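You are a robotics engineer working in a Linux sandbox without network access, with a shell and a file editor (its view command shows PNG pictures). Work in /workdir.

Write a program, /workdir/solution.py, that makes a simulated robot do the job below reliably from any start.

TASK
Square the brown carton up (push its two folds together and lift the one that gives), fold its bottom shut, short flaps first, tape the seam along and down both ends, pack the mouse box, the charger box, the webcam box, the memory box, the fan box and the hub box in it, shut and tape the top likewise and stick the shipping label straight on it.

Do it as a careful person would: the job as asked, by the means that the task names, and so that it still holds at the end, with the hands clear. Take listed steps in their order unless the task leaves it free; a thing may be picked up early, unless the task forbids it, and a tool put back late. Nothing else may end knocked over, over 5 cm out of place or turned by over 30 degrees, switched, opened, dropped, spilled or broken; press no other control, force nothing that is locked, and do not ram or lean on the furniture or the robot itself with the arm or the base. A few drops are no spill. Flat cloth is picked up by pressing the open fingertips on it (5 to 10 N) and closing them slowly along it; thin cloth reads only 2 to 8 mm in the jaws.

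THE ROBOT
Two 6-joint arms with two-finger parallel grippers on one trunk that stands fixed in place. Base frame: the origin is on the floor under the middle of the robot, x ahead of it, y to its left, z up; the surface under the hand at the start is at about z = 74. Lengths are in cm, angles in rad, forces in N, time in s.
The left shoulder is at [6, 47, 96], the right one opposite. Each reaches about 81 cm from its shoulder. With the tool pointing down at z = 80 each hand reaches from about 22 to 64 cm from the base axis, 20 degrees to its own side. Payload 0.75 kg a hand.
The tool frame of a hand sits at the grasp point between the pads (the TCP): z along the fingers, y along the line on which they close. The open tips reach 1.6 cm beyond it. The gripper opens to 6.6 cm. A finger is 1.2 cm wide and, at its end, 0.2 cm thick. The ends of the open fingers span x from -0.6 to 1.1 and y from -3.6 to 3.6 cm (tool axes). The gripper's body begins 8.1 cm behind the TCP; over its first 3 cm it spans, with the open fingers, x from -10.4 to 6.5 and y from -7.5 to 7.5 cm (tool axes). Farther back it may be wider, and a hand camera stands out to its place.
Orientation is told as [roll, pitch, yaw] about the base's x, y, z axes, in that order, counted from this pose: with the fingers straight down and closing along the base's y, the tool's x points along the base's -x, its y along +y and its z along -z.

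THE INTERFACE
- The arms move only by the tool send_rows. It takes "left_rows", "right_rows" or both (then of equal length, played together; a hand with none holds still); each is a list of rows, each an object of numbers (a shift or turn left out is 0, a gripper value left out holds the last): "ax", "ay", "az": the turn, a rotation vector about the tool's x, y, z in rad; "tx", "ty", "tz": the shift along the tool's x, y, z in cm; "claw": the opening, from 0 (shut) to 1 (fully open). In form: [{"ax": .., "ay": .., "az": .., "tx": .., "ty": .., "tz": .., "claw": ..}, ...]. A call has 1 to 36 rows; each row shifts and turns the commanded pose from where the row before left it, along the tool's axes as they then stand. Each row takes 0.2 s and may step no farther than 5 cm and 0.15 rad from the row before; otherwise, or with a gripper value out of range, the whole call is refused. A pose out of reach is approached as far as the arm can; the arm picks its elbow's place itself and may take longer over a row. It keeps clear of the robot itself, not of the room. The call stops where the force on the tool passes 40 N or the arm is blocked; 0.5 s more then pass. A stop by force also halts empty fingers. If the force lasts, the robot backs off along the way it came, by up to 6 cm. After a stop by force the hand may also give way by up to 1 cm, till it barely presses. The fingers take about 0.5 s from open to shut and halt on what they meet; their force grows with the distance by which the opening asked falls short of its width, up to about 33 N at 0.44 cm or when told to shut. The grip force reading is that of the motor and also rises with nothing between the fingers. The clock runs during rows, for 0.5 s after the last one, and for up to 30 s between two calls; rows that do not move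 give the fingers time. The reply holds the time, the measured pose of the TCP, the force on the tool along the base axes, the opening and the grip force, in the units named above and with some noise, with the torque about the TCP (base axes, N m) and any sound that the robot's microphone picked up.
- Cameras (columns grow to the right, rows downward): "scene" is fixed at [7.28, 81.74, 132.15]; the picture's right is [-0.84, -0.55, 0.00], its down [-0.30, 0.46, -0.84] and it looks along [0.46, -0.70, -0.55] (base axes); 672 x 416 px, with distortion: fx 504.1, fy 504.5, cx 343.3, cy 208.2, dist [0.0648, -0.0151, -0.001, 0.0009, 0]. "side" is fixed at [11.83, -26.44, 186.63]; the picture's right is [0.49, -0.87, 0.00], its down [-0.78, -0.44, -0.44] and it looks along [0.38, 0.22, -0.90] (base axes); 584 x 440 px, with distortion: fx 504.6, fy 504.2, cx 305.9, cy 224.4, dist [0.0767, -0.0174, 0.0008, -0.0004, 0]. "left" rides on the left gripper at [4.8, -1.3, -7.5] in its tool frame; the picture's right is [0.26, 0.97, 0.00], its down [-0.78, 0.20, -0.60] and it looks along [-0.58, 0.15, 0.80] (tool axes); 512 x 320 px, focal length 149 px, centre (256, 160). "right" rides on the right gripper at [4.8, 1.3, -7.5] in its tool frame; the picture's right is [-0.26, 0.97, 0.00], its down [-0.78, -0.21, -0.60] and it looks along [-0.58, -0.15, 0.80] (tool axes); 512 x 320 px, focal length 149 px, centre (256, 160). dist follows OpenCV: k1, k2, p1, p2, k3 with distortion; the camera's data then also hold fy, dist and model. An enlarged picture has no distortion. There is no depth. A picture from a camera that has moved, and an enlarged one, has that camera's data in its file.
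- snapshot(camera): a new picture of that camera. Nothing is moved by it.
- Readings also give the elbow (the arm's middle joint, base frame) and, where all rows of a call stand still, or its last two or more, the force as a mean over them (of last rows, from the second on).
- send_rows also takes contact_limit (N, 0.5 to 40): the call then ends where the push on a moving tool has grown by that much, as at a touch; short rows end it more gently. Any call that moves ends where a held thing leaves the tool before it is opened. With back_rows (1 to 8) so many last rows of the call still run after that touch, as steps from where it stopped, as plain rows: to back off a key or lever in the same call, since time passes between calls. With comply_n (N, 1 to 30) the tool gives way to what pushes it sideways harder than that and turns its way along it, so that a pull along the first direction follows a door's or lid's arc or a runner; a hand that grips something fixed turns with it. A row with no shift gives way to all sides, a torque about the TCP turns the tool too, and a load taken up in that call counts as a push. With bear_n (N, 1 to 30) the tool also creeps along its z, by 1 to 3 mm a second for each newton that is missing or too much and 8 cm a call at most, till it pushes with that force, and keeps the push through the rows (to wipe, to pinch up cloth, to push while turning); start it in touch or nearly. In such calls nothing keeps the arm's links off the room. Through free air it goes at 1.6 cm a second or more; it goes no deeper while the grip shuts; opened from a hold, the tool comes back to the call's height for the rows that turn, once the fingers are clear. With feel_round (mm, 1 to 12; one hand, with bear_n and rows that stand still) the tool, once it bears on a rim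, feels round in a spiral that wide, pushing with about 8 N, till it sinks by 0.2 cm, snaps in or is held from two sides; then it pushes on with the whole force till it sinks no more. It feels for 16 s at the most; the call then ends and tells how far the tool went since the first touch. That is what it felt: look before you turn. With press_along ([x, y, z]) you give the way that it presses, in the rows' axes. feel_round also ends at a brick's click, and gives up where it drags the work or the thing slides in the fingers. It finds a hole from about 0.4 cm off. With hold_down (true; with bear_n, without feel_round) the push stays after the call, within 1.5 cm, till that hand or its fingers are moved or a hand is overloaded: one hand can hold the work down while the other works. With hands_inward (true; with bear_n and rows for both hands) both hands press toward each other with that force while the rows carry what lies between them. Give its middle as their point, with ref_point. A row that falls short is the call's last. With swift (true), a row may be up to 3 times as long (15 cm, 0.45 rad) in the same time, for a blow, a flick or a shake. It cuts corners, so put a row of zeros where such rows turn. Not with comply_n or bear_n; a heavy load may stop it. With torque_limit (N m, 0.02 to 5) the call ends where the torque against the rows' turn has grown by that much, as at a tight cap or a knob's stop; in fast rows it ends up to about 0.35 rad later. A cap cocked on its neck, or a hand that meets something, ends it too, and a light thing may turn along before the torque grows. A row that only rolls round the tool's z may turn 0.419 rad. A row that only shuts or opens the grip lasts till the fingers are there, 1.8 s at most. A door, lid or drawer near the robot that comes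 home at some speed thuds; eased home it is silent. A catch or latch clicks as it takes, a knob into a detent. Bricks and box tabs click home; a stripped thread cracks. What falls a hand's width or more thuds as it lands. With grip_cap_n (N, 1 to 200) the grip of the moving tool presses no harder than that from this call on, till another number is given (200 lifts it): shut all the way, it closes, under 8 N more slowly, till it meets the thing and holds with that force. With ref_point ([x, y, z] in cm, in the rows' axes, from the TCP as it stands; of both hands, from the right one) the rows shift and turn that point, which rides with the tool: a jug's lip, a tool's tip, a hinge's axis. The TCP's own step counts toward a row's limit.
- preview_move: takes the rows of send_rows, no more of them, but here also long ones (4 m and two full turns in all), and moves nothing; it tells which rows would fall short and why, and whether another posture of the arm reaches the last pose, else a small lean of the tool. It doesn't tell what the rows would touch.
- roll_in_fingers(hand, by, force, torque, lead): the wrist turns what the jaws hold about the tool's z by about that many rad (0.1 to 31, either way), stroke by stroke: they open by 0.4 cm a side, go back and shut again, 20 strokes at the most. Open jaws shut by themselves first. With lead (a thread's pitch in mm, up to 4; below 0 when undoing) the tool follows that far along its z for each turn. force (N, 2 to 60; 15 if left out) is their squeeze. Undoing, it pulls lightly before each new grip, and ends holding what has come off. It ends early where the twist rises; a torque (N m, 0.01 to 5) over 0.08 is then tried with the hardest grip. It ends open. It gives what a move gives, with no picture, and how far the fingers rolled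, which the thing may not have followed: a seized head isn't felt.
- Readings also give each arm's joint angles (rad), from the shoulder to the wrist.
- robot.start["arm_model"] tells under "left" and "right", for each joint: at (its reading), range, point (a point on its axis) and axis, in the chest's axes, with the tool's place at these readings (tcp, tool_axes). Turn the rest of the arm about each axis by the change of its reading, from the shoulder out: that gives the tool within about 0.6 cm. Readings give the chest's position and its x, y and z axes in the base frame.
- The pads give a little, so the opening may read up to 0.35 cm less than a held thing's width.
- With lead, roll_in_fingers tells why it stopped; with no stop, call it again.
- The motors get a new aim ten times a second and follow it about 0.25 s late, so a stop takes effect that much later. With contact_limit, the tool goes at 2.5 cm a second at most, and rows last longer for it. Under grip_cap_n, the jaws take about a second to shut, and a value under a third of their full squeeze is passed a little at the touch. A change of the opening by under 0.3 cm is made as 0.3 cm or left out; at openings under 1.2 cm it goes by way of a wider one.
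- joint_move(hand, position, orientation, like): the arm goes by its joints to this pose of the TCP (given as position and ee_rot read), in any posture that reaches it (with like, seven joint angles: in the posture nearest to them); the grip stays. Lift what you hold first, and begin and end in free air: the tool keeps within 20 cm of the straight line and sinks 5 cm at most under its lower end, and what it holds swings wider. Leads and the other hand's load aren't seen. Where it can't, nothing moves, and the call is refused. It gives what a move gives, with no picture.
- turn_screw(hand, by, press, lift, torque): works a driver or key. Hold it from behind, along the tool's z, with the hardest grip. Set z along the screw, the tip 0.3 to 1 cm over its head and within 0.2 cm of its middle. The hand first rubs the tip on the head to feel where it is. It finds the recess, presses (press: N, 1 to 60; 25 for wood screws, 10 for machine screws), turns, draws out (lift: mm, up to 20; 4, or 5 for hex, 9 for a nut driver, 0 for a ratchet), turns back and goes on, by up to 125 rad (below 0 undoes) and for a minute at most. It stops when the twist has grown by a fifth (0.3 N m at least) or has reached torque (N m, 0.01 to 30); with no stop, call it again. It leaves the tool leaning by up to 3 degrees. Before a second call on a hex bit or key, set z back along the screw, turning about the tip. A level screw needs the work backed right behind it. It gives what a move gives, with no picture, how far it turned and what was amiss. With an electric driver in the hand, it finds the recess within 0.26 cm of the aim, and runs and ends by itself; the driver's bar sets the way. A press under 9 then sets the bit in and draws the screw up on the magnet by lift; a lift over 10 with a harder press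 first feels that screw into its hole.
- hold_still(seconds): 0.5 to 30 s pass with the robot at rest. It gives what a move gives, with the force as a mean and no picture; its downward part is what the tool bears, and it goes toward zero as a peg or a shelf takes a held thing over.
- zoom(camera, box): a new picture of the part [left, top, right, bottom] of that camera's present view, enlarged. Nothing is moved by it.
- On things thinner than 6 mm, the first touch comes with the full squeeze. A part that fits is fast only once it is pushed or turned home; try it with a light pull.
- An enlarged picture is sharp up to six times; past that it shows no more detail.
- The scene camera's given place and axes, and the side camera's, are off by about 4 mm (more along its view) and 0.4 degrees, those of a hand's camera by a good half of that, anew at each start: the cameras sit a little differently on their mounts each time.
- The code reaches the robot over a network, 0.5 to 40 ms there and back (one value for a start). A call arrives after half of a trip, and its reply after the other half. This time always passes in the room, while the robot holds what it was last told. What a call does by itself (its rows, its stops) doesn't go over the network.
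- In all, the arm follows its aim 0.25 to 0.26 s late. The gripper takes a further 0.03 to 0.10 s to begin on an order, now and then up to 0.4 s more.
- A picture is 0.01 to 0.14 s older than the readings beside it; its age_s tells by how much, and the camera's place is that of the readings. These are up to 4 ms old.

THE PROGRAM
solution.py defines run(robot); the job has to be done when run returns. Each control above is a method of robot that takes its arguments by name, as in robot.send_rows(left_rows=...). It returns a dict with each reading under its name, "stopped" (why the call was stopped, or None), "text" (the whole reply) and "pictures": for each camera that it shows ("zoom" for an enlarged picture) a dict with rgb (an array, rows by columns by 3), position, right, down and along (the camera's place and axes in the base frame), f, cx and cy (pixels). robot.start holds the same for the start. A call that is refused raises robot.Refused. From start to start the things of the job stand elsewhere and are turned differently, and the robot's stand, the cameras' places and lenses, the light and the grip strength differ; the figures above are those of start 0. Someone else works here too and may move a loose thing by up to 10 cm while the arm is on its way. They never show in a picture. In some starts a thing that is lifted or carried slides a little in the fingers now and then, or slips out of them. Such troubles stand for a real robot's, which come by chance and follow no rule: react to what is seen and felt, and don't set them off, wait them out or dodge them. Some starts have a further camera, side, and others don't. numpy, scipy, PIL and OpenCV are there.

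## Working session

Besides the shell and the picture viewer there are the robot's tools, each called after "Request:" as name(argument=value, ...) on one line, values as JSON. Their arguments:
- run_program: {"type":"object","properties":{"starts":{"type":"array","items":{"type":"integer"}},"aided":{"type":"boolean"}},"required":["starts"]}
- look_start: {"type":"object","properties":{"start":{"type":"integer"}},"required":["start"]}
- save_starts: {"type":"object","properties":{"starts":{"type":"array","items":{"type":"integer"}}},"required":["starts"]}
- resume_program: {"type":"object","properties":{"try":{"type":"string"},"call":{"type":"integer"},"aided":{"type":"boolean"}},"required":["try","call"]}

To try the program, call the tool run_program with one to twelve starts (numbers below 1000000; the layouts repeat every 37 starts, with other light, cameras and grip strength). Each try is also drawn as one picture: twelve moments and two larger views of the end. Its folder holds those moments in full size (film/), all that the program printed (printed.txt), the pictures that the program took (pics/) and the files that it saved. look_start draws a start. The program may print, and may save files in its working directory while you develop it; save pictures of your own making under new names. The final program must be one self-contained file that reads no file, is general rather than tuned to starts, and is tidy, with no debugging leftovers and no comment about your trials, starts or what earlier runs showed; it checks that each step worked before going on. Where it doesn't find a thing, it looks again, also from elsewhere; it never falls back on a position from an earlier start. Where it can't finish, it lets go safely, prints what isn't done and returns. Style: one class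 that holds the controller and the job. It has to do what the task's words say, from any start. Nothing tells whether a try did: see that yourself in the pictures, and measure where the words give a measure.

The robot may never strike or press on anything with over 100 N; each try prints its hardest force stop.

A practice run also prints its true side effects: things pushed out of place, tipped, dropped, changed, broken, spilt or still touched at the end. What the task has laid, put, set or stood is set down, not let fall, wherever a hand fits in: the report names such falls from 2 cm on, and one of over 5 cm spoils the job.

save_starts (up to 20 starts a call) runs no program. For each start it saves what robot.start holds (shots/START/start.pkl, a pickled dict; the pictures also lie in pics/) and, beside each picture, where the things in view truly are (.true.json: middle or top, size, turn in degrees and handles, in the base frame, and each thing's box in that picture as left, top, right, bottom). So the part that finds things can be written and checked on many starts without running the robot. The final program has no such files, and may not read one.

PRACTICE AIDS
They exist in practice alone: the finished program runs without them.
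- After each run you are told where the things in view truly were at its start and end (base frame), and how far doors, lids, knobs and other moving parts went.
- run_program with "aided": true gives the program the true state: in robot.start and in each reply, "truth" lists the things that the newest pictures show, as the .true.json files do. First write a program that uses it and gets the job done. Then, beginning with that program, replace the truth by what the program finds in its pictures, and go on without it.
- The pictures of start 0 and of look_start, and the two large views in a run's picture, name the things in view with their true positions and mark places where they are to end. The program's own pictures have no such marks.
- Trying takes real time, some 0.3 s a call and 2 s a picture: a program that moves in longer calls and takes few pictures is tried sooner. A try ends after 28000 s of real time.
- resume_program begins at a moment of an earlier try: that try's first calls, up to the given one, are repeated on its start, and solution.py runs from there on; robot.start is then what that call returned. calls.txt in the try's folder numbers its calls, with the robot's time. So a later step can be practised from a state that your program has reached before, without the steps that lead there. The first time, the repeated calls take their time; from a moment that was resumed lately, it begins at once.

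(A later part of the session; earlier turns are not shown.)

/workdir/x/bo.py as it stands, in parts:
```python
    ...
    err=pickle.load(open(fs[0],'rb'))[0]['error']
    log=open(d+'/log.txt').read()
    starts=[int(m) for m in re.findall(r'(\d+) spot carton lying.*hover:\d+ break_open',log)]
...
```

View /workdir/v/ver.png

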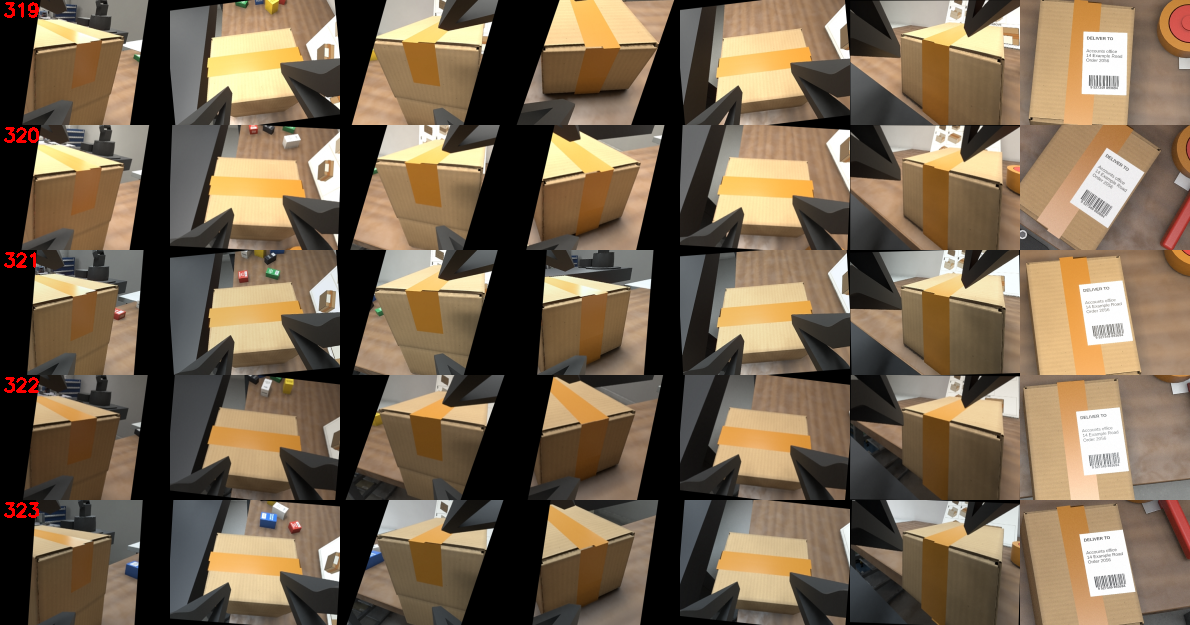

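Request:
run_program(starts=[324,325,326,327,328,329,330,331,332,333,334,335], aided=true)

```text
start 324: the program ran to its end; ended at 1347 s after 952 calls; force stops 0; side effects: none; picture: runs/118_start324/film.png
truly, at the start (base frame, cm): brown carton middle [47.4, 8.8, 74.2], turned -98.0 degrees; mouse box middle [40.0, 28.1, 75.9], turned -119.0 degrees; brown carton inside top [42.9, 9.4, 82.3], turned -98.0 degrees; charger box middle [29.3, 25.0, 75.7], turned 173.0 degrees; webcam box middle [64.3, 20.5, 76.3], turned 125.0 degrees; memory box middle [31.8, 48.2, 75.0], turned -36.0 degrees; fan box middle [64.6, 10.6, 75.2], turned 151.0 degrees; hub box middle [54.6, 27.8, 75.2], turned -88.0 degrees; shipping label middle [63.7, -44.0, 81.5], turned -117.0 degrees; brown carton left bottom flap middle [39.1, 12.9, 74.8], turned to 0.0 degrees (shut 90.0, open 0.0); brown carton front bottom flap middle [38.3, 10.0, 74.2], turned to 0.0 degrees (shut 90.0, open 0.0); brown carton back bottom flap middle [36.1, -5.8, 75.1], turned to 0.0 degrees (shut 90.0, open 0.0); brown carton left wall middle [47.8, 11.8, 74.8], turned to 2.0 degrees (shut 90.0, open 0.0); brown carton back wall middle [45.2, -7.1, 75.1], turned to 178.0 degrees (shut 90.0, open 0.0); brown carton left top flap middle [56.4, 10.6, 74.8], turned to 0.0 degrees (shut 90.0, open 0.0); brown carton front top flap middle [56.4, 7.5, 74.2], turned to 0.0 degrees (shut 90.0, open 0.0)
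truly, at the end (base frame, cm): brown carton middle [35.9, -12.7, 79.2], turned 177.0 degrees; mouse box middle [36.1, -7.6, 76.2], turned -3.0 degrees; brown carton inside top [36.3, -4.5, 74.8], turned 177.0 degrees; charger box middle [36.2, -7.3, 79.8], turned 178.0 degrees; webcam box middle [36.8, 0.7, 77.0], turned -96.0 degrees; memory box middle [30.0, -5.7, 75.7], turned -2.0 degrees; fan box middle [42.9, -9.0, 75.9], turned -93.0 degrees; hub box middle [42.3, -1.5, 75.9], turned -5.0 degrees; shipping label middle [36.4, -8.8, 84.5], turned -92.0 degrees; red tape gun middle [42.4, -27.4, 76.9], turned 1.0 degrees
truly, parts that move: brown carton left bottom flap turns from 90 (shut) to 0 (open) degrees: 0 at the start, 0 to 141.8 on the way, 89.7 at the end; brown carton front bottom flap turns from 90 (shut) to 0 (open) degrees: 0 at the start, -0.3 to 90.3 on the way, 90 at the end; brown carton back bottom flap turns from 90 (shut) to 0 (open) degrees: 0 at the start, -3.2 to 90.3 on the way, 90 at the end; brown carton left wall turns from 90 (shut) to 0 (open) degrees: 2 at the start, 2 to 100.7 on the way, 90.6 at the end; brown carton back wall turns from 90 (shut) to 0 (open) degrees: 178 at the start, 45 to 178 on the way, 89.4 at the end; brown carton left top flap turns from 90 (shut) to 0 (open) degrees: 0 at the start, 0 to 146.1 on the way, 89.9 at the end; brown carton front top flap turns from 90 (shut) to 0 (open) degrees: 0 at the start, -150.1 to 90.3 on the way, 90.2 at the end; brown carton back top flap turns from 90 (shut) to 0 (open) degrees: 0 at the start, -152.3 to 90.3 on the way, 90.2 at the end
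Trouble: the arm stopped short (stopped in row 6 (right hand): the held thing left the tool; the commanded pose is now the measured one)

start 325: the program ran to its end; ended at 1257 s after 869 calls; force stops 0; side effects: none; picture: runs/118_start325/film.png
truly, at the start (base frame, cm): brown carton middle [29.1, 9.5, 74.2], turned -84.0 degrees; mouse box middle [37.3, 31.6, 75.9], turned 145.0 degrees; brown carton inside top [24.7, 9.0, 82.3], turned -84.0 degrees; charger box middle [59.5, 39.1, 75.7], turned 117.0 degrees; webcam box middle [54.4, 5.7, 76.3], turned -129.0 degrees; memory box middle [40.9, 48.8, 75.0], turned 78.0 degrees; fan box middle [63.4, 26.6, 75.2], turned 158.0 degrees; hub box middle [49.1, 21.9, 75.2], turned -41.0 degrees; shipping label middle [37.5, -44.7, 81.5], turned -105.0 degrees; brown carton back top flap middle [39.9, -5.4, 75.1], turned to 0.0 degrees (shut 90.0, open 0.0); brown carton back wall middle [30.9, -6.4, 75.1], turned to 178.0 degrees (shut 90.0, open 0.0); brown carton back bottom flap middle [21.8, -7.4, 75.1], turned to 0.0 degrees (shut 90.0, open 0.0); brown carton front top flap middle [38.2, 10.5, 74.2], turned to 0.0 degrees (shut 90.0, open 0.0); brown carton left top flap middle [37.5, 13.4, 74.8], turned to 0.0 degrees (shut 90.0, open 0.0); brown carton left wall middle [28.8, 12.5, 74.8], turned to 2.0 degrees (shut 90.0, open 0.0); brown carton front bottom flap middle [20.0, 8.5, 74.2], turned to 0.0 degrees (shut 90.0, open 0.0)
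truly, at the end (base frame, cm): brown carton middle [38.6, -12.5, 79.2], turned 180.0 degrees; mouse box middle [38.6, -6.3, 76.2], turned 179.0 degrees; charger box middle [38.9, -6.8, 79.8], turned 179.0 degrees; webcam box middle [39.3, 1.0, 76.8], turned 88.0 degrees; memory box middle [32.2, -5.3, 75.7], turned 180.0 degrees; fan box middle [45.5, -8.3, 75.9], turned -92.0 degrees; hub box middle [44.8, -1.3, 75.9], turned -5.0 degrees; shipping label middle [39.0, -8.3, 84.6], turned -90.0 degrees; label feeder middle [40.0, -45.4, 77.7], turned -105.0 degrees
truly, parts that move: brown carton back top flap turns from 90 (shut) to 0 (open) degrees: 0 at the start, -153.8 to 89.3 on the way, 89.2 at the end; brown carton back wall turns from 90 (shut) to 0 (open) degrees: 178 at the start, 45 to 178 on the way, 88.4 at the end; brown carton back bottom flap turns from 90 (shut) to 0 (open) degrees: 0 at the start, -3.2 to 90.3 on the way, 90 at the end; brown carton front top flap turns from 90 (shut) to 0 (open) degrees: 0 at the start, -155.4 to 90.3 on the way, 89.3 at the end; brown carton left top flap turns from 90 (shut) to 0 (open) degrees: 0 at the start, 0 to 143.5 on the way, 89.7 at the end; brown carton left wall turns from 90 (shut) to 0 (open) degrees: 2 at the start, 2 to 97.8 on the way, 91.6 at the end; brown carton front bottom flap turns from 90 (shut) to 0 (open) degrees: 0 at the start, -0.1 to 90.3 on the way, 90 at the end; brown carton left bottom flap turns from 90 (shut) to 0 (open) degrees: 0 at the start, 0 to 141.4 on the way, 89.7 at the end

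start 326: the program ran to its end; ended at 209 s after 130 calls; force stops 0; side effects: parcel mouse is still touched; picture: runs/118_start326/film.png
truly, at the start (base frame, cm): brown carton middle [45.2, 17.3, 74.2], turned -92.0 degrees; mouse box middle [32.7, 36.4, 75.9], turned 46.0 degrees; brown carton inside top [40.7, 17.5, 82.3], turned -92.0 degrees; charger box middle [32.3, 59.6, 75.7], turned -149.0 degrees; webcam box middle [46.5, 38.4, 76.3], turned -137.0 degrees; memory box middle [54.6, 61.0, 75.0], turned 110.0 degrees; fan box middle [56.0, 36.6, 75.2], turned 7.0 degrees; hub box middle [49.0, 51.2, 75.2], turned -24.0 degrees; shipping label middle [43.2, -32.7, 81.5], turned -106.0 degrees; brown carton back bottom flap middle [35.4, 1.7, 75.1], turned to 0.0 degrees (shut 90.0, open 0.0); brown carton right bottom flap middle [35.7, -1.3, 74.5], turned to -0.0 degrees (shut 90.0, open 0.0); brown carton back wall middle [44.5, 1.4, 75.1], turned to 178.0 degrees (shut 90.0, open 0.0); brown carton front bottom flap middle [36.1, 17.7, 74.2], turned to 0.0 degrees (shut 90.0, open 0.0); brown carton left bottom flap middle [36.6, 20.7, 74.8], turned to 0.0 degrees (shut 90.0, open 0.0); red tape gun middle [43.1, -16.9, 76.9], turned -2.0 degrees; brown carton left wall middle [45.3, 20.3, 74.8], turned to 2.0 degrees (shut 90.0, open 0.0)
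truly, at the end (base frame, cm): brown carton middle [45.2, 17.3, 74.2], turned -92.0 degrees; mouse box middle [32.9, 36.4, 120.5], turned 46.0 degrees; brown carton inside top [40.7, 17.5, 82.3], turned -92.0 degrees; charger box middle [32.3, 59.6, 75.7], turned -149.0 degrees; webcam box middle [57.7, 52.4, 76.3], turned 0.0 degrees; memory box middle [54.6, 61.0, 75.0], turned 110.0 degrees; fan box middle [41.3, 61.5, 75.2], turned 151.0 degrees; hub box middle [49.0, 51.2, 75.2], turned -24.0 degrees; shipping label middle [43.2, -32.7, 81.5], turned -106.0 degrees; label feeder middle [45.7, -33.4, 77.7], turned -106.0 degrees
truly, parts that move: brown carton back bottom flap turns from 90 (shut) to 0 (open) degrees: 0 at the start, 0 to 0 on the way, 0 at the end; brown carton right bottom flap turns from 90 (shut) to 0 (open) degrees: -0 at the start, -0 to -0 on the way, -0 at the end; brown carton back wall turns from 90 (shut) to 0 (open) degrees: 178 at the start, 178 to 178 on the way, 178 at the end; brown carton front bottom flap turns from 90 (shut) to 0 (open) degrees: 0 at the start, 0 to 0 on the way, 0 at the end; brown carton left bottom flap turns from 90 (shut) to 0 (open) degrees: 0 at the start, 0 to 0 on the way, 0 at the end; brown carton left wall turns from 90 (shut) to 0 (open) degrees: 2 at the start, 2 to 2 on the way, 2 at the end; brown carton back top flap turns from 90 (shut) to 0 (open) degrees: 0 at the start, 0 to 0 on the way, 0 at the end; brown carton left top flap turns from 90 (shut) to 0 (open) degrees: 0 at the start, 0 to 0 on the way, 0 at the end
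Trouble: there is no free place for the mouse box
Trouble: there is no free place for the mouse box
Trouble: there is no free place for the mouse box
Trouble: there is no free place for the mouse box
Trouble: there is no free place for the mouse box
Trouble: there is no free place for the mouse box
Trouble: there is no free place for the mouse box
Not done: make room; square the carton up; stand it up; fold the short bottom flaps; shut and tape the bottom; turn the carton over; spread its long flaps; pack the hub box; pack the fan box; pack the memory box; pack the webcam box; pack the mouse box; pack the charger box; fold the short top flaps; push the carton to the tape gun; shut and tape the top; peel the label off; lay it on the carton; press it down; take the hands away

start 327: the program ran to its end; ended at 1246 s after 862 calls; force stops 0; side effects: none; picture: runs/118_start327/film.png
truly, at the start (base frame, cm): brown carton middle [38.7, 2.1, 74.2], turned -83.0 degrees; mouse box middle [32.7, 25.1, 75.9], turned 75.0 degrees; brown carton inside top [34.3, 1.5, 82.3], turned -83.0 degrees; charger box middle [37.8, 40.5, 75.7], turned 50.0 degrees; webcam box middle [59.0, 5.0, 76.3], turned 77.0 degrees; memory box middle [54.7, 32.7, 75.0], turned 18.0 degrees; fan box middle [43.7, 26.1, 75.2], turned -59.0 degrees; hub box middle [68.9, 28.3, 75.2], turned 31.0 degrees; shipping label middle [47.4, -51.8, 81.5], turned -118.0 degrees; brown carton front bottom flap middle [29.6, 1.0, 74.2], turned to 0.0 degrees (shut 90.0, open 0.0); brown carton back bottom flap middle [31.6, -14.9, 75.1], turned to 0.0 degrees (shut 90.0, open 0.0); brown carton back wall middle [40.7, -13.8, 75.1], turned to 178.0 degrees (shut 90.0, open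 0.0); brown carton left bottom flap middle [29.6, 4.0, 74.8], turned to 0.0 degrees (shut 90.0, open 0.0); brown carton left wall middle [38.3, 5.1, 74.8], turned to 2.0 degrees (shut 90.0, open 0.0); brown carton right bottom flap middle [32.4, -17.8, 74.5], turned to -0.0 degrees (shut 90.0, open 0.0); brown carton right wall middle [41.1, -16.8, 74.5], turned to 2.0 degrees (shut 90.0, open 0.0)
truly, at the end (base frame, cm): brown carton middle [37.3, -12.9, 79.2], turned 179.0 degrees; mouse box middle [37.5, -7.7, 76.2], turned 179.0 degrees; brown carton inside top [37.5, -4.7, 74.8], turned 179.0 degrees; charger box middle [37.5, -7.2, 79.8], turned 179.0 degrees; webcam box middle [37.7, 0.6, 77.0], turned -94.0 degrees; memory box middle [31.1, -6.0, 75.7], turned -179.0 degrees; fan box middle [44.4, -8.7, 75.9], turned -92.0 degrees; hub box middle [43.1, -1.4, 75.9], turned 175.0 degrees; shipping label middle [37.5, -8.7, 84.5], turned -91.0 degrees; label feeder middle [49.7, -53.0, 77.7], turned -118.0 degrees; red tape gun middle [45.0, -34.3, 76.9], turned -4.0 degrees
truly, parts that move: brown carton front bottom flap turns from 90 (shut) to 0 (open) degrees: 0 at the start, -0.7 to 90.3 on the way, 90 at the end; brown carton back bottom flap turns from 90 (shut) to 0 (open) degrees: 0 at the start, -3.4 to 90.3 on the way, 90 at the end; brown carton back wall turns from 90 (shut) to 0 (open) degrees: 178 at the start, 45 to 178 on the way, 89.4 at the end; brown carton left bottom flap turns from 90 (shut) to 0 (open) degrees: 0 at the start, 0 to 142.6 on the way, 89.7 at the end; brown carton left wall turns from 90 (shut) to 0 (open) degrees: 2 at the start, 2 to 98.6 on the way, 90.6 at the end; brown carton right bottom flap turns from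 90 (shut) to 0 (open) degrees: -0 at the start, -0 to 140.9 on the way, 89.7 at the end; brown carton right wall turns from 90 (shut) to 0 (open) degrees: 2 at the start, 2 to 135 on the way, 90.6 at the end; brown carton left top flap turns from 90 (shut) to 0 (open) degrees: 0 at the start, 0 to 144.9 on the way, 89.9 at the end
Trouble: a pose is out of reach

start 328: the program ran to its end; ended at 1252 s after 852 calls; force stops 0; side effects: none; picture: runs/118_start328/film.png
truly, at the start (base frame, cm): brown carton middle [48.0, 13.0, 74.2], turned -90.0 degrees; mouse box middle [39.2, 36.4, 75.9], turned -58.0 degrees; brown carton inside top [43.5, 13.0, 82.3], turned -90.0 degrees; charger box middle [69.1, 36.7, 75.7], turned 52.0 degrees; webcam box middle [66.1, 10.4, 76.3], turned -180.0 degrees; memory box middle [58.6, 48.7, 75.0], turned -139.0 degrees; fan box middle [50.9, 37.2, 75.2], turned 28.0 degrees; hub box middle [72.0, 44.9, 75.2], turned 85.0 degrees; shipping label middle [58.5, -37.5, 81.5], turned -90.0 degrees; brown carton back bottom flap middle [38.9, -3.0, 75.1], turned to 0.0 degrees (shut 90.0, open 0.0); brown carton front bottom flap middle [38.9, 13.0, 74.2], turned to 0.0 degrees (shut 90.0, open 0.0); brown carton back wall middle [48.0, -3.0, 75.1], turned to 178.0 degrees (shut 90.0, open 0.0); brown carton left bottom flap middle [39.3, 16.0, 74.8], turned to 0.0 degrees (shut 90.0, open 0.0); brown carton left wall middle [48.0, 16.0, 74.8], turned to 2.0 degrees (shut 90.0, open 0.0); brown carton back top flap middle [57.1, -3.0, 75.1], turned to 0.0 degrees (shut 90.0, open 0.0); red tape gun middle [49.9, -22.5, 76.9], turned 0.0 degrees
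truly, at the end (base frame, cm): brown carton middle [37.9, -13.4, 79.2], turned 179.0 degrees; mouse box middle [38.0, -8.2, 76.2], turned -2.0 degrees; charger box middle [38.2, -7.6, 79.8], turned 178.0 degrees; webcam box middle [38.8, 0.0, 77.0], turned -94.0 degrees; memory box middle [31.8, -6.7, 75.7], turned -2.0 degrees; fan box middle [44.9, -9.5, 75.9], turned 88.0 degrees; hub box middle [44.0, -1.8, 75.9], turned 177.0 degrees; shipping label middle [38.3, -9.2, 84.5], turned -91.0 degrees
truly, parts that move: brown carton back bottom flap turns from 90 (shut) to 0 (open) degrees: 0 at the start, -3.1 to 90.3 on the way, 90 at the end; brown carton front bottom flap turns from 90 (shut) to 0 (open) degrees: 0 at the start, -1.2 to 90.3 on the way, 90 at the end; brown carton back wall turns from 90 (shut) to 0 (open) degrees: 178 at the start, 45 to 178 on the way, 88.9 at the end; brown carton left bottom flap turns from 90 (shut) to 0 (open) degrees: 0 at the start, 0 to 142.7 on the way, 89.7 at the end; brown carton left wall turns from 90 (shut) to 0 (open) degrees: 2 at the start, 2 to 100.9 on the way, 91.1 at the end; brown carton back top flap turns from 90 (shut) to 0 (open) degrees: 0 at the start, -152.5 to 90.3 on the way, 90.2 at the end; brown carton left top flap turns from 90 (shut) to 0 (open) degrees: 0 at the start, 0 to 146.1 on the way, 89.9 at the end; brown carton front top flap turns from 90 (shut) to 0 (open) degrees: 0 at the start, -150.7 to 90.3 on the way, 90.2 at the end

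start 329: the program ran to its end; ended at 1241 s after 874 calls; force stops 0; side effects: none; picture: runs/118_start329/film.png
truly, at the start (base frame, cm): brown carton middle [43.0, 3.0, 74.2], turned -90.0 degrees; mouse box middle [32.8, 34.7, 75.9], turned -63.0 degrees; brown carton inside top [38.5, 3.0, 82.3], turned -90.0 degrees; charger box middle [46.7, 23.9, 75.7], turned -116.0 degrees; webcam box middle [62.1, 9.5, 76.3], turned -88.0 degrees; memory box middle [59.5, 31.5, 75.0], turned -46.0 degrees; fan box middle [53.1, 41.4, 75.2], turned 65.0 degrees; hub box middle [57.2, 20.2, 75.2], turned 110.0 degrees; shipping label middle [53.5, -47.5, 81.5], turned -90.0 degrees; brown carton back bottom flap middle [33.9, -13.0, 75.1], turned to 0.0 degrees (shut 90.0, open 0.0); brown carton back wall middle [43.0, -13.0, 75.1], turned to 178.0 degrees (shut 90.0, open 0.0); brown carton front bottom flap middle [33.9, 3.0, 74.2], turned to 0.0 degrees (shut 90.0, open 0.0); brown carton left bottom flap middle [34.3, 6.0, 74.8], turned to 0.0 degrees (shut 90.0, open 0.0); brown carton left wall middle [43.0, 6.0, 74.8], turned to 2.0 degrees (shut 90.0, open 0.0); brown carton back top flap middle [52.1, -13.0, 75.1], turned to 0.0 degrees (shut 90.0, open 0.0); brown carton front top flap middle [52.1, 3.0, 74.2], turned to 0.0 degrees (shut 90.0, open 0.0)
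truly, at the end (base frame, cm): brown carton middle [36.8, -12.9, 79.2], turned 178.0 degrees; mouse box middle [36.9, -7.7, 76.2], turned -3.0 degrees; brown carton inside top [37.1, -4.7, 74.8], turned 178.0 degrees; charger box middle [37.4, -7.3, 79.8], turned -2.0 degrees; webcam box middle [37.6, 0.6, 77.0], turned 85.0 degrees; memory box middle [30.9, -6.2, 75.7], turned 0.0 degrees; fan box middle [43.8, -8.7, 75.9], turned 87.0 degrees; hub box middle [43.1, -1.4, 75.9], turned 175.0 degrees; shipping label middle [37.3, -8.8, 84.5], turned -91.0 degrees; label feeder middle [56.2, -47.5, 77.7], turned -90.0 degrees; red tape gun middle [45.0, -32.6, 76.9], turned 1.0 degrees
truly, parts that move: brown carton back bottom flap turns from 90 (shut) to 0 (open) degrees: 0 at the start, -3.3 to 90.3 on the way, 90 at the end; brown carton back wall turns from 90 (shut) to 0 (open) degrees: 178 at the start, 45 to 178 on the way, 88.3 at the end; brown carton front bottom flap turns from 90 (shut) to 0 (open) degrees: 0 at the start, -0.1 to 90.3 on the way, 90 at the end; brown carton left bottom flap turns from 90 (shut) to 0 (open) degrees: 0 at the start, 0 to 142.5 on the way, 89.7 at the end; brown carton left wall turns from 90 (shut) to 0 (open) degrees: 2 at the start, 2 to 99.5 on the way, 91.7 at the end; brown carton back top flap turns from 90 (shut) to 0 (open) degrees: 0 at the start, -150.3 to 90.3 on the way, 90.2 at the end; brown carton front top flap turns from 90 (shut) to 0 (open) degrees: 0 at the start, -152.4 to 90.3 on the way, 90.2 at the end; brown carton left top flap turns from 90 (shut) to 0 (open) degrees: 0 at the start, 0 to 146 on the way, 89.9 at the end
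Trouble: the arm stopped short (stopped in row 3 (left hand): the held thing left the tool; the commanded pose is now the measured one)

start 330: the program ran to its end; ended at 1175 s after 801 calls; force stops 0; side effects: none; picture: runs/118_start330/film.png
truly, at the start (base frame, cm): brown carton middle [43.0, 13.0, 74.2], turned -90.0 degrees; mouse box middle [45.8, 31.6, 75.9], turned 117.0 degrees; brown carton inside top [38.5, 13.0, 82.3], turned -90.0 degrees; charger box middle [64.3, 48.5, 75.7], turned 137.0 degrees; webcam box middle [57.3, 34.5, 76.3], turned -94.0 degrees; memory box middle [34.5, 37.6, 75.0], turned 113.0 degrees; fan box middle [66.4, 32.4, 75.2], turned -76.0 degrees; hub box middle [52.4, 48.4, 75.2], turned -117.0 degrees; shipping label middle [53.5, -37.5, 81.5], turned -90.0 degrees; brown carton back bottom flap middle [33.9, -3.0, 75.1], turned to 0.0 degrees (shut 90.0, open 0.0); brown carton right bottom flap middle [34.3, -6.0, 74.5], turned to -0.0 degrees (shut 90.0, open 0.0); brown carton back wall middle [43.0, -3.0, 75.1], turned to 178.0 degrees (shut 90.0, open 0.0); brown carton right wall middle [43.0, -6.0, 74.5], turned to 2.0 degrees (shut 90.0, open 0.0); brown carton front bottom flap middle [33.9, 13.0, 74.2], turned to 0.0 degrees (shut 90.0, open 0.0); brown carton left bottom flap middle [34.3, 16.0, 74.8], turned to 0.0 degrees (shut 90.0, open 0.0); brown carton left wall middle [43.0, 16.0, 74.8], turned to 2.0 degrees (shut 90.0, open 0.0)
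truly, at the end (base frame, cm): brown carton middle [38.1, -13.3, 79.2], turned 180.0 degrees; mouse box middle [38.4, -7.8, 76.2], turned 179.0 degrees; charger box middle [38.0, -7.6, 79.8], turned 179.0 degrees; webcam box middle [38.6, 0.2, 76.8], turned 88.0 degrees; memory box middle [31.8, -6.8, 75.7], turned -179.0 degrees; fan box middle [45.3, -9.3, 75.9], turned -1.0 degrees; hub box middle [44.0, -2.0, 75.9], turned -2.0 degrees; shipping label middle [38.3, -9.2, 84.5], turned -90.0 degrees; label feeder middle [56.1, -37.5, 77.7], turned -90.0 degrees
truly, parts that move: brown carton back bottom flap turns from 90 (shut) to 0 (open) degrees: 0 at the start, -3.1 to 90.3 on the way, 90 at the end; brown carton right bottom flap turns from 90 (shut) to 0 (open) degrees: -0 at the start, -0 to 142 on the way, 89.7 at the end; brown carton back wall turns from 90 (shut) to 0 (open) degrees: 178 at the start, 45 to 178 on the way, 89.3 at the end; brown carton right wall turns from 90 (shut) to 0 (open) degrees: 2 at the start, 2 to 135 on the way, 90.7 at the end; brown carton front bottom flap turns from 90 (shut) to 0 (open) degrees: 0 at the start, -0.1 to 90.3 on the way, 90 at the end; brown carton left bottom flap turns from 90 (shut) to 0 (open) degrees: 0 at the start, 0 to 143 on the way, 89.7 at the end; brown carton left wall turns from 90 (shut) to 0 (open) degrees: 2 at the start, 2 to 99.6 on the way, 90.7 at the end; brown carton left top flap turns from 90 (shut) to 0 (open) degrees: 0 at the start, 0 to 145.7 on the way, 89.9 at the end

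start 331: the program ran to its end; ended at 1254 s after 869 calls; force stops 0; side effects: none; picture: runs/118_start331/film.png
truly, at the start (base frame, cm): brown carton middle [37.7, 14.5, 74.2], turned -68.0 degrees; mouse box middle [32.7, 34.0, 75.9], turned 49.0 degrees; brown carton inside top [33.6, 12.8, 82.3], turned -68.0 degrees; charger box middle [34.7, 50.3, 75.7], turned -103.0 degrees; webcam box middle [56.1, 37.3, 76.3], turned 147.0 degrees; memory box middle [46.4, 42.2, 75.0], turned 18.0 degrees; fan box middle [61.0, 11.8, 75.2], turned 82.0 degrees; hub box middle [67.7, 37.1, 75.2], turned 104.0 degrees; shipping label middle [54.6, -40.7, 81.5], turned -92.0 degrees; brown carton back bottom flap middle [35.3, -3.7, 75.1], turned to 0.0 degrees (shut 90.0, open 0.0); brown carton front bottom flap middle [29.2, 11.1, 74.2], turned to 0.0 degrees (shut 90.0, open 0.0); brown carton left bottom flap middle [28.5, 14.0, 74.8], turned to 0.0 degrees (shut 90.0, open 0.0); brown carton back wall middle [43.7, -0.3, 75.1], turned to 178.0 degrees (shut 90.0, open 0.0); brown carton left wall middle [36.6, 17.3, 74.8], turned to 2.0 degrees (shut 90.0, open 0.0); brown carton back top flap middle [52.2, 3.1, 75.1], turned to 0.0 degrees (shut 90.0, open 0.0); brown carton left top flap middle [44.7, 20.6, 74.8], turned to 0.0 degrees (shut 90.0, open 0.0)
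truly, at the end (base frame, cm): brown carton middle [37.6, -12.6, 79.2], turned 178.0 degrees; mouse box middle [37.9, -7.4, 76.2], turned 178.0 degrees; charger box middle [37.9, -7.1, 79.8], turned -2.0 degrees; webcam box middle [38.5, 0.9, 77.0], turned -94.0 degrees; memory box middle [31.2, -5.7, 75.7], turned 178.0 degrees; fan box middle [44.5, -8.2, 75.9], turned 177.0 degrees; hub box middle [43.7, -1.1, 75.9], turned -6.0 degrees; shipping label middle [38.2, -8.3, 84.7], turned -91.0 degrees; label feeder middle [57.2, -40.8, 77.7], turned -92.0 degrees
truly, parts that move: brown carton back bottom flap turns from 90 (shut) to 0 (open) degrees: 0 at the start, -3.5 to 90.3 on the way, 90 at the end; brown carton front bottom flap turns from 90 (shut) to 0 (open) degrees: 0 at the start, -0.4 to 90.3 on the way, 90 at the end; brown carton left bottom flap turns from 90 (shut) to 0 (open) degrees: 0 at the start, 0 to 142.5 on the way, 89.7 at the end; brown carton back wall turns from 90 (shut) to 0 (open) degrees: 178 at the start, 45 to 178 on the way, 89.6 at the end; brown carton left wall turns from 90 (shut) to 0 (open) degrees: 2 at the start, 2 to 100.1 on the way, 90.4 at the end; brown carton back top flap turns from 90 (shut) to 0 (open) degrees: 0 at the start, -151.3 to 90.3 on the way, 87.6 at the end; brown carton left top flap turns from 90 (shut) to 0 (open) degrees: 0 at the start, 0 to 145.3 on the way, 89.6 at the end; brown carton front top flap turns from 90 (shut) to 0 (open) degrees: 0 at the start, -153.7 to 90.3 on the way, 87.2 at the end

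start 332: the program ran to its end; ended at 1219 s after 803 calls; force stops 0; side effects: none; picture: runs/118_start332/film.png
truly, at the start (base frame, cm): brown carton middle [48.6, 2.2, 74.2], turned -83.0 degrees; mouse box middle [36.1, 22.0, 75.9], turned 35.0 degrees; brown carton inside top [44.2, 1.6, 82.3], turned -83.0 degrees; charger box middle [46.6, 42.5, 75.7], turned -170.0 degrees; webcam box middle [56.9, 41.5, 76.3], turned -153.0 degrees; memory box middle [34.6, 38.0, 75.0], turned -79.0 degrees; fan box middle [66.8, 27.6, 75.2], turned 159.0 degrees; hub box middle [50.4, 22.1, 75.2], turned 138.0 degrees; shipping label middle [67.1, -38.8, 81.5], turned -88.0 degrees; brown carton front bottom flap middle [39.5, 1.0, 74.2], turned to 0.0 degrees (shut 90.0, open 0.0); brown carton left bottom flap middle [39.5, 4.1, 74.8], turned to 0.0 degrees (shut 90.0, open 0.0); brown carton back bottom flap middle [41.5, -14.8, 75.1], turned to 0.0 degrees (shut 90.0, open 0.0); brown carton right bottom flap middle [42.3, -17.8, 74.5], turned to -0.0 degrees (shut 90.0, open 0.0); brown carton left wall middle [48.2, 5.2, 74.8], turned to 2.0 degrees (shut 90.0, open 0.0); brown carton back wall middle [50.6, -13.7, 75.1], turned to 178.0 degrees (shut 90.0, open 0.0); brown carton right wall middle [51.0, -16.7, 74.5], turned to 2.0 degrees (shut 90.0, open 0.0)
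truly, at the end (base frame, cm): brown carton middle [37.2, -13.4, 79.2], turned 179.0 degrees; mouse box middle [37.5, -8.4, 76.2], turned 178.0 degrees; charger box middle [37.3, -7.9, 79.8], turned -2.0 degrees; webcam box middle [38.0, 0.1, 76.8], turned 87.0 degrees; memory box middle [31.2, -6.8, 75.7], turned -3.0 degrees; fan box middle [44.2, -9.6, 75.9], turned -92.0 degrees; hub box middle [43.5, -1.9, 75.9], turned 178.0 degrees; shipping label middle [37.6, -9.2, 84.5], turned -92.0 degrees; red tape gun middle [44.4, -37.2, 76.9], turned -18.0 degrees
truly, parts that move: brown carton front bottom flap turns from 90 (shut) to 0 (open) degrees: 0 at the start, -1.1 to 90.3 on the way, 90 at the end; brown carton left bottom flap turns from 90 (shut) to 0 (open) degrees: 0 at the start, 0 to 142.4 on the way, 89.7 at the end; brown carton back bottom flap turns from 90 (shut) to 0 (open) degrees: 0 at the start, -2.6 to 90.3 on the way, 90 at the end; brown carton right bottom flap turns from 90 (shut) to 0 (open) degrees: -0 at the start, -0 to 141.8 on the way, 89.7 at the end; brown carton left wall turns from 90 (shut) to 0 (open) degrees: 2 at the start, 2 to 98.2 on the way, 90.9 at the end; brown carton back wall turns from 90 (shut) to 0 (open) degrees: 178 at the start, 45 to 178 on the way, 89.1 at the end; brown carton right wall turns from 90 (shut) to 0 (open) degrees: 2 at the start, 2 to 135 on the way, 90.9 at the end; brown carton left top flap turns from 90 (shut) to 0 (open) degrees: 0 at the start, 0 to 146.1 on the way, 89.9 at the end

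start 333: the program ran to its end; ended at 1295 s after 935 calls; force stops 0; side effects: none; picture: runs/118_start333/film.png
truly, at the start (base frame, cm): brown carton middle [39.1, 2.4, 74.2], turned -73.0 degrees; mouse box middle [54.9, 21.6, 75.9], turned -101.0 degrees; brown carton inside top [34.8, 1.1, 82.3], turned -73.0 degrees; charger box middle [32.4, 23.2, 75.7], turned 78.0 degrees; webcam box middle [65.2, -10.1, 76.3], turned -109.0 degrees; memory box middle [42.1, 21.8, 75.0], turned -161.0 degrees; fan box middle [36.3, 41.8, 75.2], turned 177.0 degrees; hub box middle [66.7, 40.3, 75.2], turned -7.0 degrees; shipping label middle [47.0, -50.6, 81.5], turned -83.0 degrees; brown carton front bottom flap middle [30.4, -0.2, 74.2], turned to 0.0 degrees (shut 90.0, open 0.0); brown carton back bottom flap middle [35.1, -15.5, 75.1], turned to 0.0 degrees (shut 90.0, open 0.0); brown carton left bottom flap middle [29.9, 2.8, 74.8], turned to 0.0 degrees (shut 90.0, open 0.0); brown carton back wall middle [43.8, -12.8, 75.1], turned to 178.0 degrees (shut 90.0, open 0.0); brown carton left wall middle [38.2, 5.3, 74.8], turned to 2.0 degrees (shut 90.0, open 0.0); brown carton front top flap middle [47.8, 5.1, 74.2], turned to 0.0 degrees (shut 90.0, open 0.0); brown carton left top flap middle [46.6, 7.9, 74.8], turned to 0.0 degrees (shut 90.0, open 0.0)
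truly, at the end (base frame, cm): brown carton middle [36.8, -12.6, 79.2], turned 175.0 degrees; mouse box middle [37.2, -7.6, 76.2], turned -5.0 degrees; brown carton inside top [37.5, -4.5, 74.8], turned 175.0 degrees; charger box middle [37.7, -7.1, 79.8], turned 175.0 degrees; webcam box middle [38.5, 0.7, 77.0], turned 83.0 degrees; memory box middle [31.1, -5.8, 75.7], turned -4.0 degrees; fan box middle [43.8, -9.0, 75.9], turned 176.0 degrees; hub box middle [44.2, -1.7, 75.9], turned 173.0 degrees; shipping label middle [37.6, -8.6, 84.6], turned -94.0 degrees; label feeder middle [49.6, -50.3, 77.7], turned -83.0 degrees; red tape gun middle [44.3, -31.2, 76.9], turned -1.0 degrees
truly, parts that move: brown carton front bottom flap turns from 90 (shut) to 0 (open) degrees: 0 at the start, -1.1 to 90.3 on the way, 90 at the end; brown carton back bottom flap turns from 90 (shut) to 0 (open) degrees: 0 at the start, -2.5 to 90.3 on the way, 90 at the end; brown carton left bottom flap turns from 90 (shut) to 0 (open) degrees: 0 at the start, 0 to 143.3 on the way, 89.7 at the end; brown carton back wall turns from 90 (shut) to 0 (open) degrees: 178 at the start, 45 to 178 on the way, 89 at the end; brown carton left wall turns from 90 (shut) to 0 (open) degrees: 2 at the start, 2 to 135 on the way, 91 at the end; brown carton front top flap turns from 90 (shut) to 0 (open) degrees: 0 at the start, -156 to 90.3 on the way, 88.2 at the end; brown carton left top flap turns from 90 (shut) to 0 (open) degrees: 0 at the start, 0 to 144.9 on the way, 89.6 at the end; brown carton back top flap turns from 90 (shut) to 0 (open) degrees: 0 at the start, -152.5 to 89 on the way, 88.2 at the end
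Trouble: a pose is out of reach

start 334: the program ran to its end; ended at 1253 s after 874 calls; force stops 0; side effects: none; picture: runs/118_start334/film.png
truly, at the start (base frame, cm): brown carton middle [38.3, 0.1, 74.2], turned -60.0 degrees; mouse box middle [47.7, 19.9, 75.9], turned -99.0 degrees; brown carton inside top [34.4, -2.1, 82.3], turned -60.0 degrees; charger box middle [48.5, 30.9, 75.7], turned -175.0 degrees; webcam box middle [62.9, 34.0, 76.3], turned 23.0 degrees; memory box middle [32.7, 25.1, 75.0], turned -41.0 degrees; fan box middle [37.7, 43.3, 75.2], turned -104.0 degrees; hub box middle [58.2, 22.9, 75.2], turned 21.0 degrees; shipping label middle [49.6, -48.4, 81.5], turned -85.0 degrees; brown carton left bottom flap middle [29.2, -1.6, 74.8], turned to 0.0 degrees (shut 90.0, open 0.0); brown carton front bottom flap middle [30.3, -4.4, 74.2], turned to 0.0 degrees (shut 90.0, open 0.0); brown carton left wall middle [36.8, 2.7, 74.8], turned to 2.0 degrees (shut 90.0, open 0.0); brown carton back bottom flap middle [38.2, -18.3, 75.1], turned to 0.0 degrees (shut 90.0, open 0.0); brown carton back wall middle [46.2, -13.8, 75.1], turned to 178.0 degrees (shut 90.0, open 0.0); brown carton left top flap middle [44.4, 7.1, 74.8], turned to 0.0 degrees (shut 90.0, open 0.0); brown carton front top flap middle [46.2, 4.6, 74.2], turned to 0.0 degrees (shut 90.0, open 0.0)
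truly, at the end (base frame, cm): brown carton middle [37.8, -13.3, 79.2], turned 179.0 degrees; mouse box middle [37.6, -8.0, 76.2], turned -1.0 degrees; brown carton inside top [37.9, -5.1, 74.8], turned 179.0 degrees; charger box middle [37.7, -7.6, 79.8], turned -1.0 degrees; webcam box middle [38.4, 0.3, 77.0], turned 88.0 degrees; memory box middle [31.5, -6.6, 75.7], turned 0.0 degrees; fan box middle [44.6, -9.3, 75.9], turned -92.0 degrees; hub box middle [44.1, -1.9, 75.9], turned 177.0 degrees; shipping label middle [37.9, -9.0, 84.5], turned -91.0 degrees; label feeder middle [52.2, -48.2, 77.7], turned -85.0 degrees
truly, parts that move: brown carton left bottom flap turns from 90 (shut) to 0 (open) degrees: 0 at the start, 0 to 140.3 on the way, 89.7 at the end; brown carton front bottom flap turns from 90 (shut) to 0 (open) degrees: 0 at the start, -0.4 to 90.3 on the way, 90 at the end; brown carton left wall turns from 90 (shut) to 0 (open) degrees: 2 at the start, 2 to 95.3 on the way, 90.2 at the end; brown carton back bottom flap turns from 90 (shut) to 0 (open) degrees: 0 at the start, -2.4 to 90.3 on the way, 90 at the end; brown carton back wall turns from 90 (shut) to 0 (open) degrees: 178 at the start, 45 to 178 on the way, 89.8 at the end; brown carton left top flap turns from 90 (shut) to 0 (open) degrees: 0 at the start, 0 to 144.4 on the way, 89.9 at the end; brown carton front top flap turns from 90 (shut) to 0 (open) degrees: 0 at the start, -153.1 to 90.3 on the way, 90.2 at the end; brown carton back top flap turns from 90 (shut) to 0 (open) degrees: 0 at the start, -152.1 to 90.3 on the way, 90.2 at the end
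Trouble: a pose is out of reach

start 335: the program ran to its end; ended at 1225 s after 832 calls; force stops 0; side effects: none; picture: runs/118_start335/film.png
truly, at the start (base frame, cm): brown carton middle [42.0, 12.6, 74.2], turned -89.0 degrees; mouse box middle [36.5, 30.5, 75.9], turned -1.0 degrees; brown carton inside top [37.5, 12.5, 82.3], turned -89.0 degrees; charger box middle [41.9, 40.3, 75.7], turned -80.0 degrees; webcam box middle [49.4, 29.5, 76.3], turned -32.0 degrees; memory box middle [69.6, 39.2, 75.0], turned 28.0 degrees; fan box middle [56.1, 42.7, 75.2], turned -35.0 degrees; hub box middle [61.8, 15.4, 75.2], turned 8.0 degrees; shipping label middle [57.3, -41.5, 81.5], turned -74.0 degrees; brown carton back bottom flap middle [33.1, -3.5, 75.1], turned to 0.0 degrees (shut 90.0, open 0.0); brown carton back wall middle [42.2, -3.4, 75.1], turned to 178.0 degrees (shut 90.0, open 0.0); brown carton left wall middle [41.9, 15.6, 74.8], turned to 2.0 degrees (shut 90.0, open 0.0); brown carton left top flap middle [50.7, 15.7, 74.8], turned to 0.0 degrees (shut 90.0, open 0.0); brown carton front bottom flap middle [32.9, 12.4, 74.2], turned to 0.0 degrees (shut 90.0, open 0.0); brown carton left bottom flap middle [33.2, 15.5, 74.8], turned to 0.0 degrees (shut 90.0, open 0.0); brown carton front top flap middle [51.1, 12.7, 74.2], turned to 0.0 degrees (shut 90.0, open 0.0)
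truly, at the end (base frame, cm): brown carton middle [37.8, -12.2, 79.2], turned 178.0 degrees; mouse box middle [37.8, -7.2, 76.2], turned 179.0 degrees; brown carton inside top [38.0, -4.0, 74.8], turned 178.0 degrees; charger box middle [38.0, -6.6, 79.8], turned -1.0 degrees; webcam box middle [38.4, 1.2, 77.0], turned 85.0 degrees; memory box middle [31.4, -5.4, 75.7], turned -1.0 degrees; fan box middle [44.7, -8.2, 75.9], turned -3.0 degrees; hub box middle [43.7, -1.1, 75.9], turned -5.0 degrees; shipping label middle [38.2, -7.7, 84.5], turned -90.0 degrees; label feeder middle [59.8, -40.8, 77.7], turned -74.0 degrees
truly, parts that move: brown carton back bottom flap turns from 90 (shut) to 0 (open) degrees: 0 at the start, -2.6 to 90.3 on the way, 90 at the end; brown carton back wall turns from 90 (shut) to 0 (open) degrees: 178 at the start, 45 to 178 on the way, 90 at the end; brown carton left wall turns from 90 (shut) to 0 (open) degrees: 2 at the start, 2 to 99.7 on the way, 90 at the end; brown carton left top flap turns from 90 (shut) to 0 (open) degrees: 0 at the start, 0 to 146.1 on the way, 89.9 at the end; brown carton front bottom flap turns from 90 (shut) to 0 (open) degrees: 0 at the start, -0.6 to 90.3 on the way, 90 at the end; brown carton left bottom flap turns from 90 (shut) to 0 (open) degrees: 0 at the start, 0 to 143.6 on the way, 89.7 at the end; brown carton front top flap turns from 90 (shut) to 0 (open) degrees: 0 at the start, -149.7 to 90.3 on the way, 90.2 at the end; brown carton back top flap turns from 90 (shut) to 0 (open) degrees: 0 at the start, -153 to 90.3 on the way, 90.2 at the end
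```

```bash
cd /workdir; for f in runs/118_start*/log.txt; do grep -H -E "ERROR" $f | sed -E 's/runs\/118_//; s/\/log.txt//; s/the readings are.*one\)/../; s/the commanded pose.*one\)/../' | cut -c1-230 | head -2; done; grep -E "STEP 1|spot" runs/118_start326/log.txt | cut -c1-130; cat x/mc.py
```

```text
start324:ERROR 16 787 RuntimeError('the arm stopped short (stopped in row 6 (right hand): the held thing left the tool; ..') ['tape_seam:2048', 'take_gun:1945', 'move_gun:1948', 'move:1062', 'heed:958']
start326:ERROR 1 124 RuntimeError('there is no free place for the mouse box') ['make_room:1531', 'move_box:1523', 'set_box_down:1475']
start326:ERROR rec 126 RuntimeError('there is no free place for the mouse box') ['recover:2204', 'free_hand:2172', 'set_box_down:1475']
start327:ERROR 1 119 RuntimeError('a pose is out of reach') ['make_room:1531', 'move_box:1522', 'take_box:1447', 'close_in:1279', 'hover:1270', 'approach:1157']
start329:ERROR 13 633 RuntimeError('the arm stopped short (stopped in row 3 (left hand): the held thing left the tool; ..') ['pack:1552', 'take_box:1460', 'move:1062', 'heed:958']
start333:ERROR 9 531 RuntimeError('a pose is out of reach') ['pack:1552', 'take_box:1447', 'close_in:1280', 'move:1061']
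start334:ERROR 1 67 RuntimeError('a pose is out of reach') ['make_room:1531', 'move_box:1522', 'take_box:1447', 'close_in:1279', 'hover:1270', 'approach:1157']
   60 spot carton lying [45.22 17.08 74.  ] yaw -92.4 [88.  0.  0.  0.  0.] q0.74 c0.71 moved 10.5 | err [ 0.02 -0.22 -0.2 ] -0.4 
   60 spot gun gun [ 43.05 -17.24  76.9 ] yaw -1.4 q0.93 c0.77 moved 14.8 | err [-0.05 -0.34  0.  ] 0.6 tilt 0 | locate:1332 surve
   60 spot feeder feeder [ 43.11 -33.18  81.5 ] yaw -16.9 q0.81 c0.51 moved 15.6 | err [-0.09 -0.48  0.  ] -0.9 | locate:1332 surv
   60 spot mouse mouse [32.77 36.19 75.9 ] yaw -43.8 q0.90 c0.62 moved 23.3 | err [ 0.07 -0.21  0.  ] 0.2 tilt 0 | locate:1332 sur
   60 spot webcam webcam [46.57 38.18 76.3 ] yaw -47.2 q0.91 c0.62 moved 16.1 | err [ 0.07 -0.22  0.  ] -0.2 tilt 0 | locate:1332 
   60 spot memory memory [54.65 60.78 75.  ] yaw 20.2 q0.92 c0.77 moved 37.9 | err [ 0.05 -0.22  0.  ] 0.2 tilt 0 | locate:1332 su
   60 spot fan fan [55.99 36.42 75.2 ] yaw -84.7 q0.94 c0.79 moved 14.0 | err [-0.01 -0.18  0.  ] -1.7 tilt 0 | locate:1332 survey
   60 spot charger charger [32.36 59.37 75.7 ] yaw -58.6 q0.98 c0.80 moved 41.3 | err [ 0.06 -0.23  0.  ] 0.4 tilt 0 | locate:1332
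   60 spot hub hub [49.09 50.97 75.2 ] yaw 65.2 q0.97 c0.67 moved 28.1 | err [ 0.09 -0.23  0.  ] -0.8 tilt 0 | locate:1332 survey:
STEP 1 make room wood_end 74.0 y0 21 call 60 t 105 real 215
   64 spot fan fan [55.97 36.4  75.2 ] yaw -83.5 q0.99 c0.83 moved 0.1 | err [-0.03 -0.2   0.  ] -0.5 tilt 0 | hover:1271 close_in
   71 spot fan fan [55.99 36.38 75.2 ] yaw -84.0 q0.98 c0.80 moved 0.0 | err [-0.01 -0.22  0.  ] -1.0 tilt 0 | close_in:1282 take_
   87 spot fan fan [41.34 61.44 75.2 ] yaw 60.7 q1.00 c0.76 moved 0.2 | err [ 0.04 -0.06  0.  ] -0.3 tilt 0 | set_box_down:1481 mo
   91 spot webcam webcam [46.51 38.21 76.3 ] yaw -47.2 q1.00 c0.82 moved 0.0 | err [ 0.01 -0.19  0.  ] -0.2 tilt 0 | hover:1271 cl
   96 spot webcam webcam [46.49 38.23 76.3 ] yaw -47.4 q1.00 c0.70 moved 0.0 | err [-0.01 -0.17  0.  ] -0.4 tilt 0 | close_in:1282
   112 spot webcam webcam [57.76 52.21 76.3 ] yaw 89.6 q1.00 c0.74 moved 0.4 | err [ 0.06 -0.19  0.  ] -0.4 tilt 0 | set_box_down:
   116 spot mouse mouse [32.68 36.21 75.9 ] yaw -43.8 q1.00 c0.87 moved 0.0 | err [-0.02 -0.19  0.  ] 0.2 tilt 0 | hover:1271 clos
   121 spot mouse mouse [32.69 36.2  75.9 ] yaw -43.7 q1.00 c0.83 moved 0.0 | err [-0.01 -0.2   0.  ] 0.3 tilt 0 | close_in:1282 t
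"""mover Monte Carlo in the dry model: python3 x/mc.py seed0 seed1"""
exec(open('dry2.py').read().split("for n in [int(a)")[0])
class MC(Dry):
    def attempt(s,*a):
        try:
            for f in a: f()
        except RuntimeError as e: s.tr.append(str(e)[:40]+'@%s'%traceback.extract_tb(e.__traceback__)[-2].name); return False
        return True
    def close_in(s,hand,name,*a):
        if name in BOXES:
            s.takes+=1
            if s.takes in s.when: s.pending=name
        return Packer.close_in(s,hand,name,*a)
    def find(s,name,*a,**k):
        if name==s.pending:
            s.pending=None; it=s.things[name]
            for _ in range(50):
                d=s.rng.uniform(3,10); an=s.rng.uniform(0,7); p=it.pose[0]+d*mix(AHEAD,ACROSS,an)
                new=thing(name,p,heading(it.pose[1][:,0])+s.rng.normal(0,.06))
                mids=[lattice(solids_of(thing(name,it.pose[0]+(p-it.pose[0])*f,heading(it.pose[1][:,0]))),1.5) for f in(.33,.66)]+[lattice(solids_of(new),1.5)]
                if gap_between(np.vstack(mids),s.solids(name))>.4 and 24<p[0]<73 and min(norm((p-SHOULDER[h])[:2]) for h in HANDS)<70:
                    s.things[name]=new; s.moves.append('%s%s'%(name,p[:2].round())); break
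        return s.things[name]
    def recover(s):
        for h in HANDS: s.free_hand(h)
        s.park(*HANDS)
    def steps(s):
        S=Packer.steps(s)
        def skip():
            s.park(*HANDS); s.things['carton']=thing('crate',at_height(s.packing_place,TABLE+REST_HEIGHT['crate']),0,(0,0,0,-SQUARE,-SQUARE))
        return S[:2]+[('skip',skip)]+S[8:14]
    def play(s,paths,opening=None): Packer.play(s,paths,opening)
import io,contextlib
for seed in range(int(sys.argv[1]),int(sys.argv[2])):
    n=seed%37; r=Fake(n); p=r.p=MC(r); p.lay=copy.deepcopy(LAY[n]); p.worst={}; t=time.time()
    p.rng=np.random.default_rng(seed); p.when=set(p.rng.choice(np.arange(1,11),3,replace=False)); p.takes=0; p.pending=None; p.tr=[]; p.moves=[]
    o=io.StringIO()
    with contextlib.redirect_stdout(o): p.work()
    print(seed,'FAIL' if o.getvalue() else 'ok',p.takes,'%.0fs'%(time.time()-t),' '.join(p.moves),p.tr,flush=True)
```

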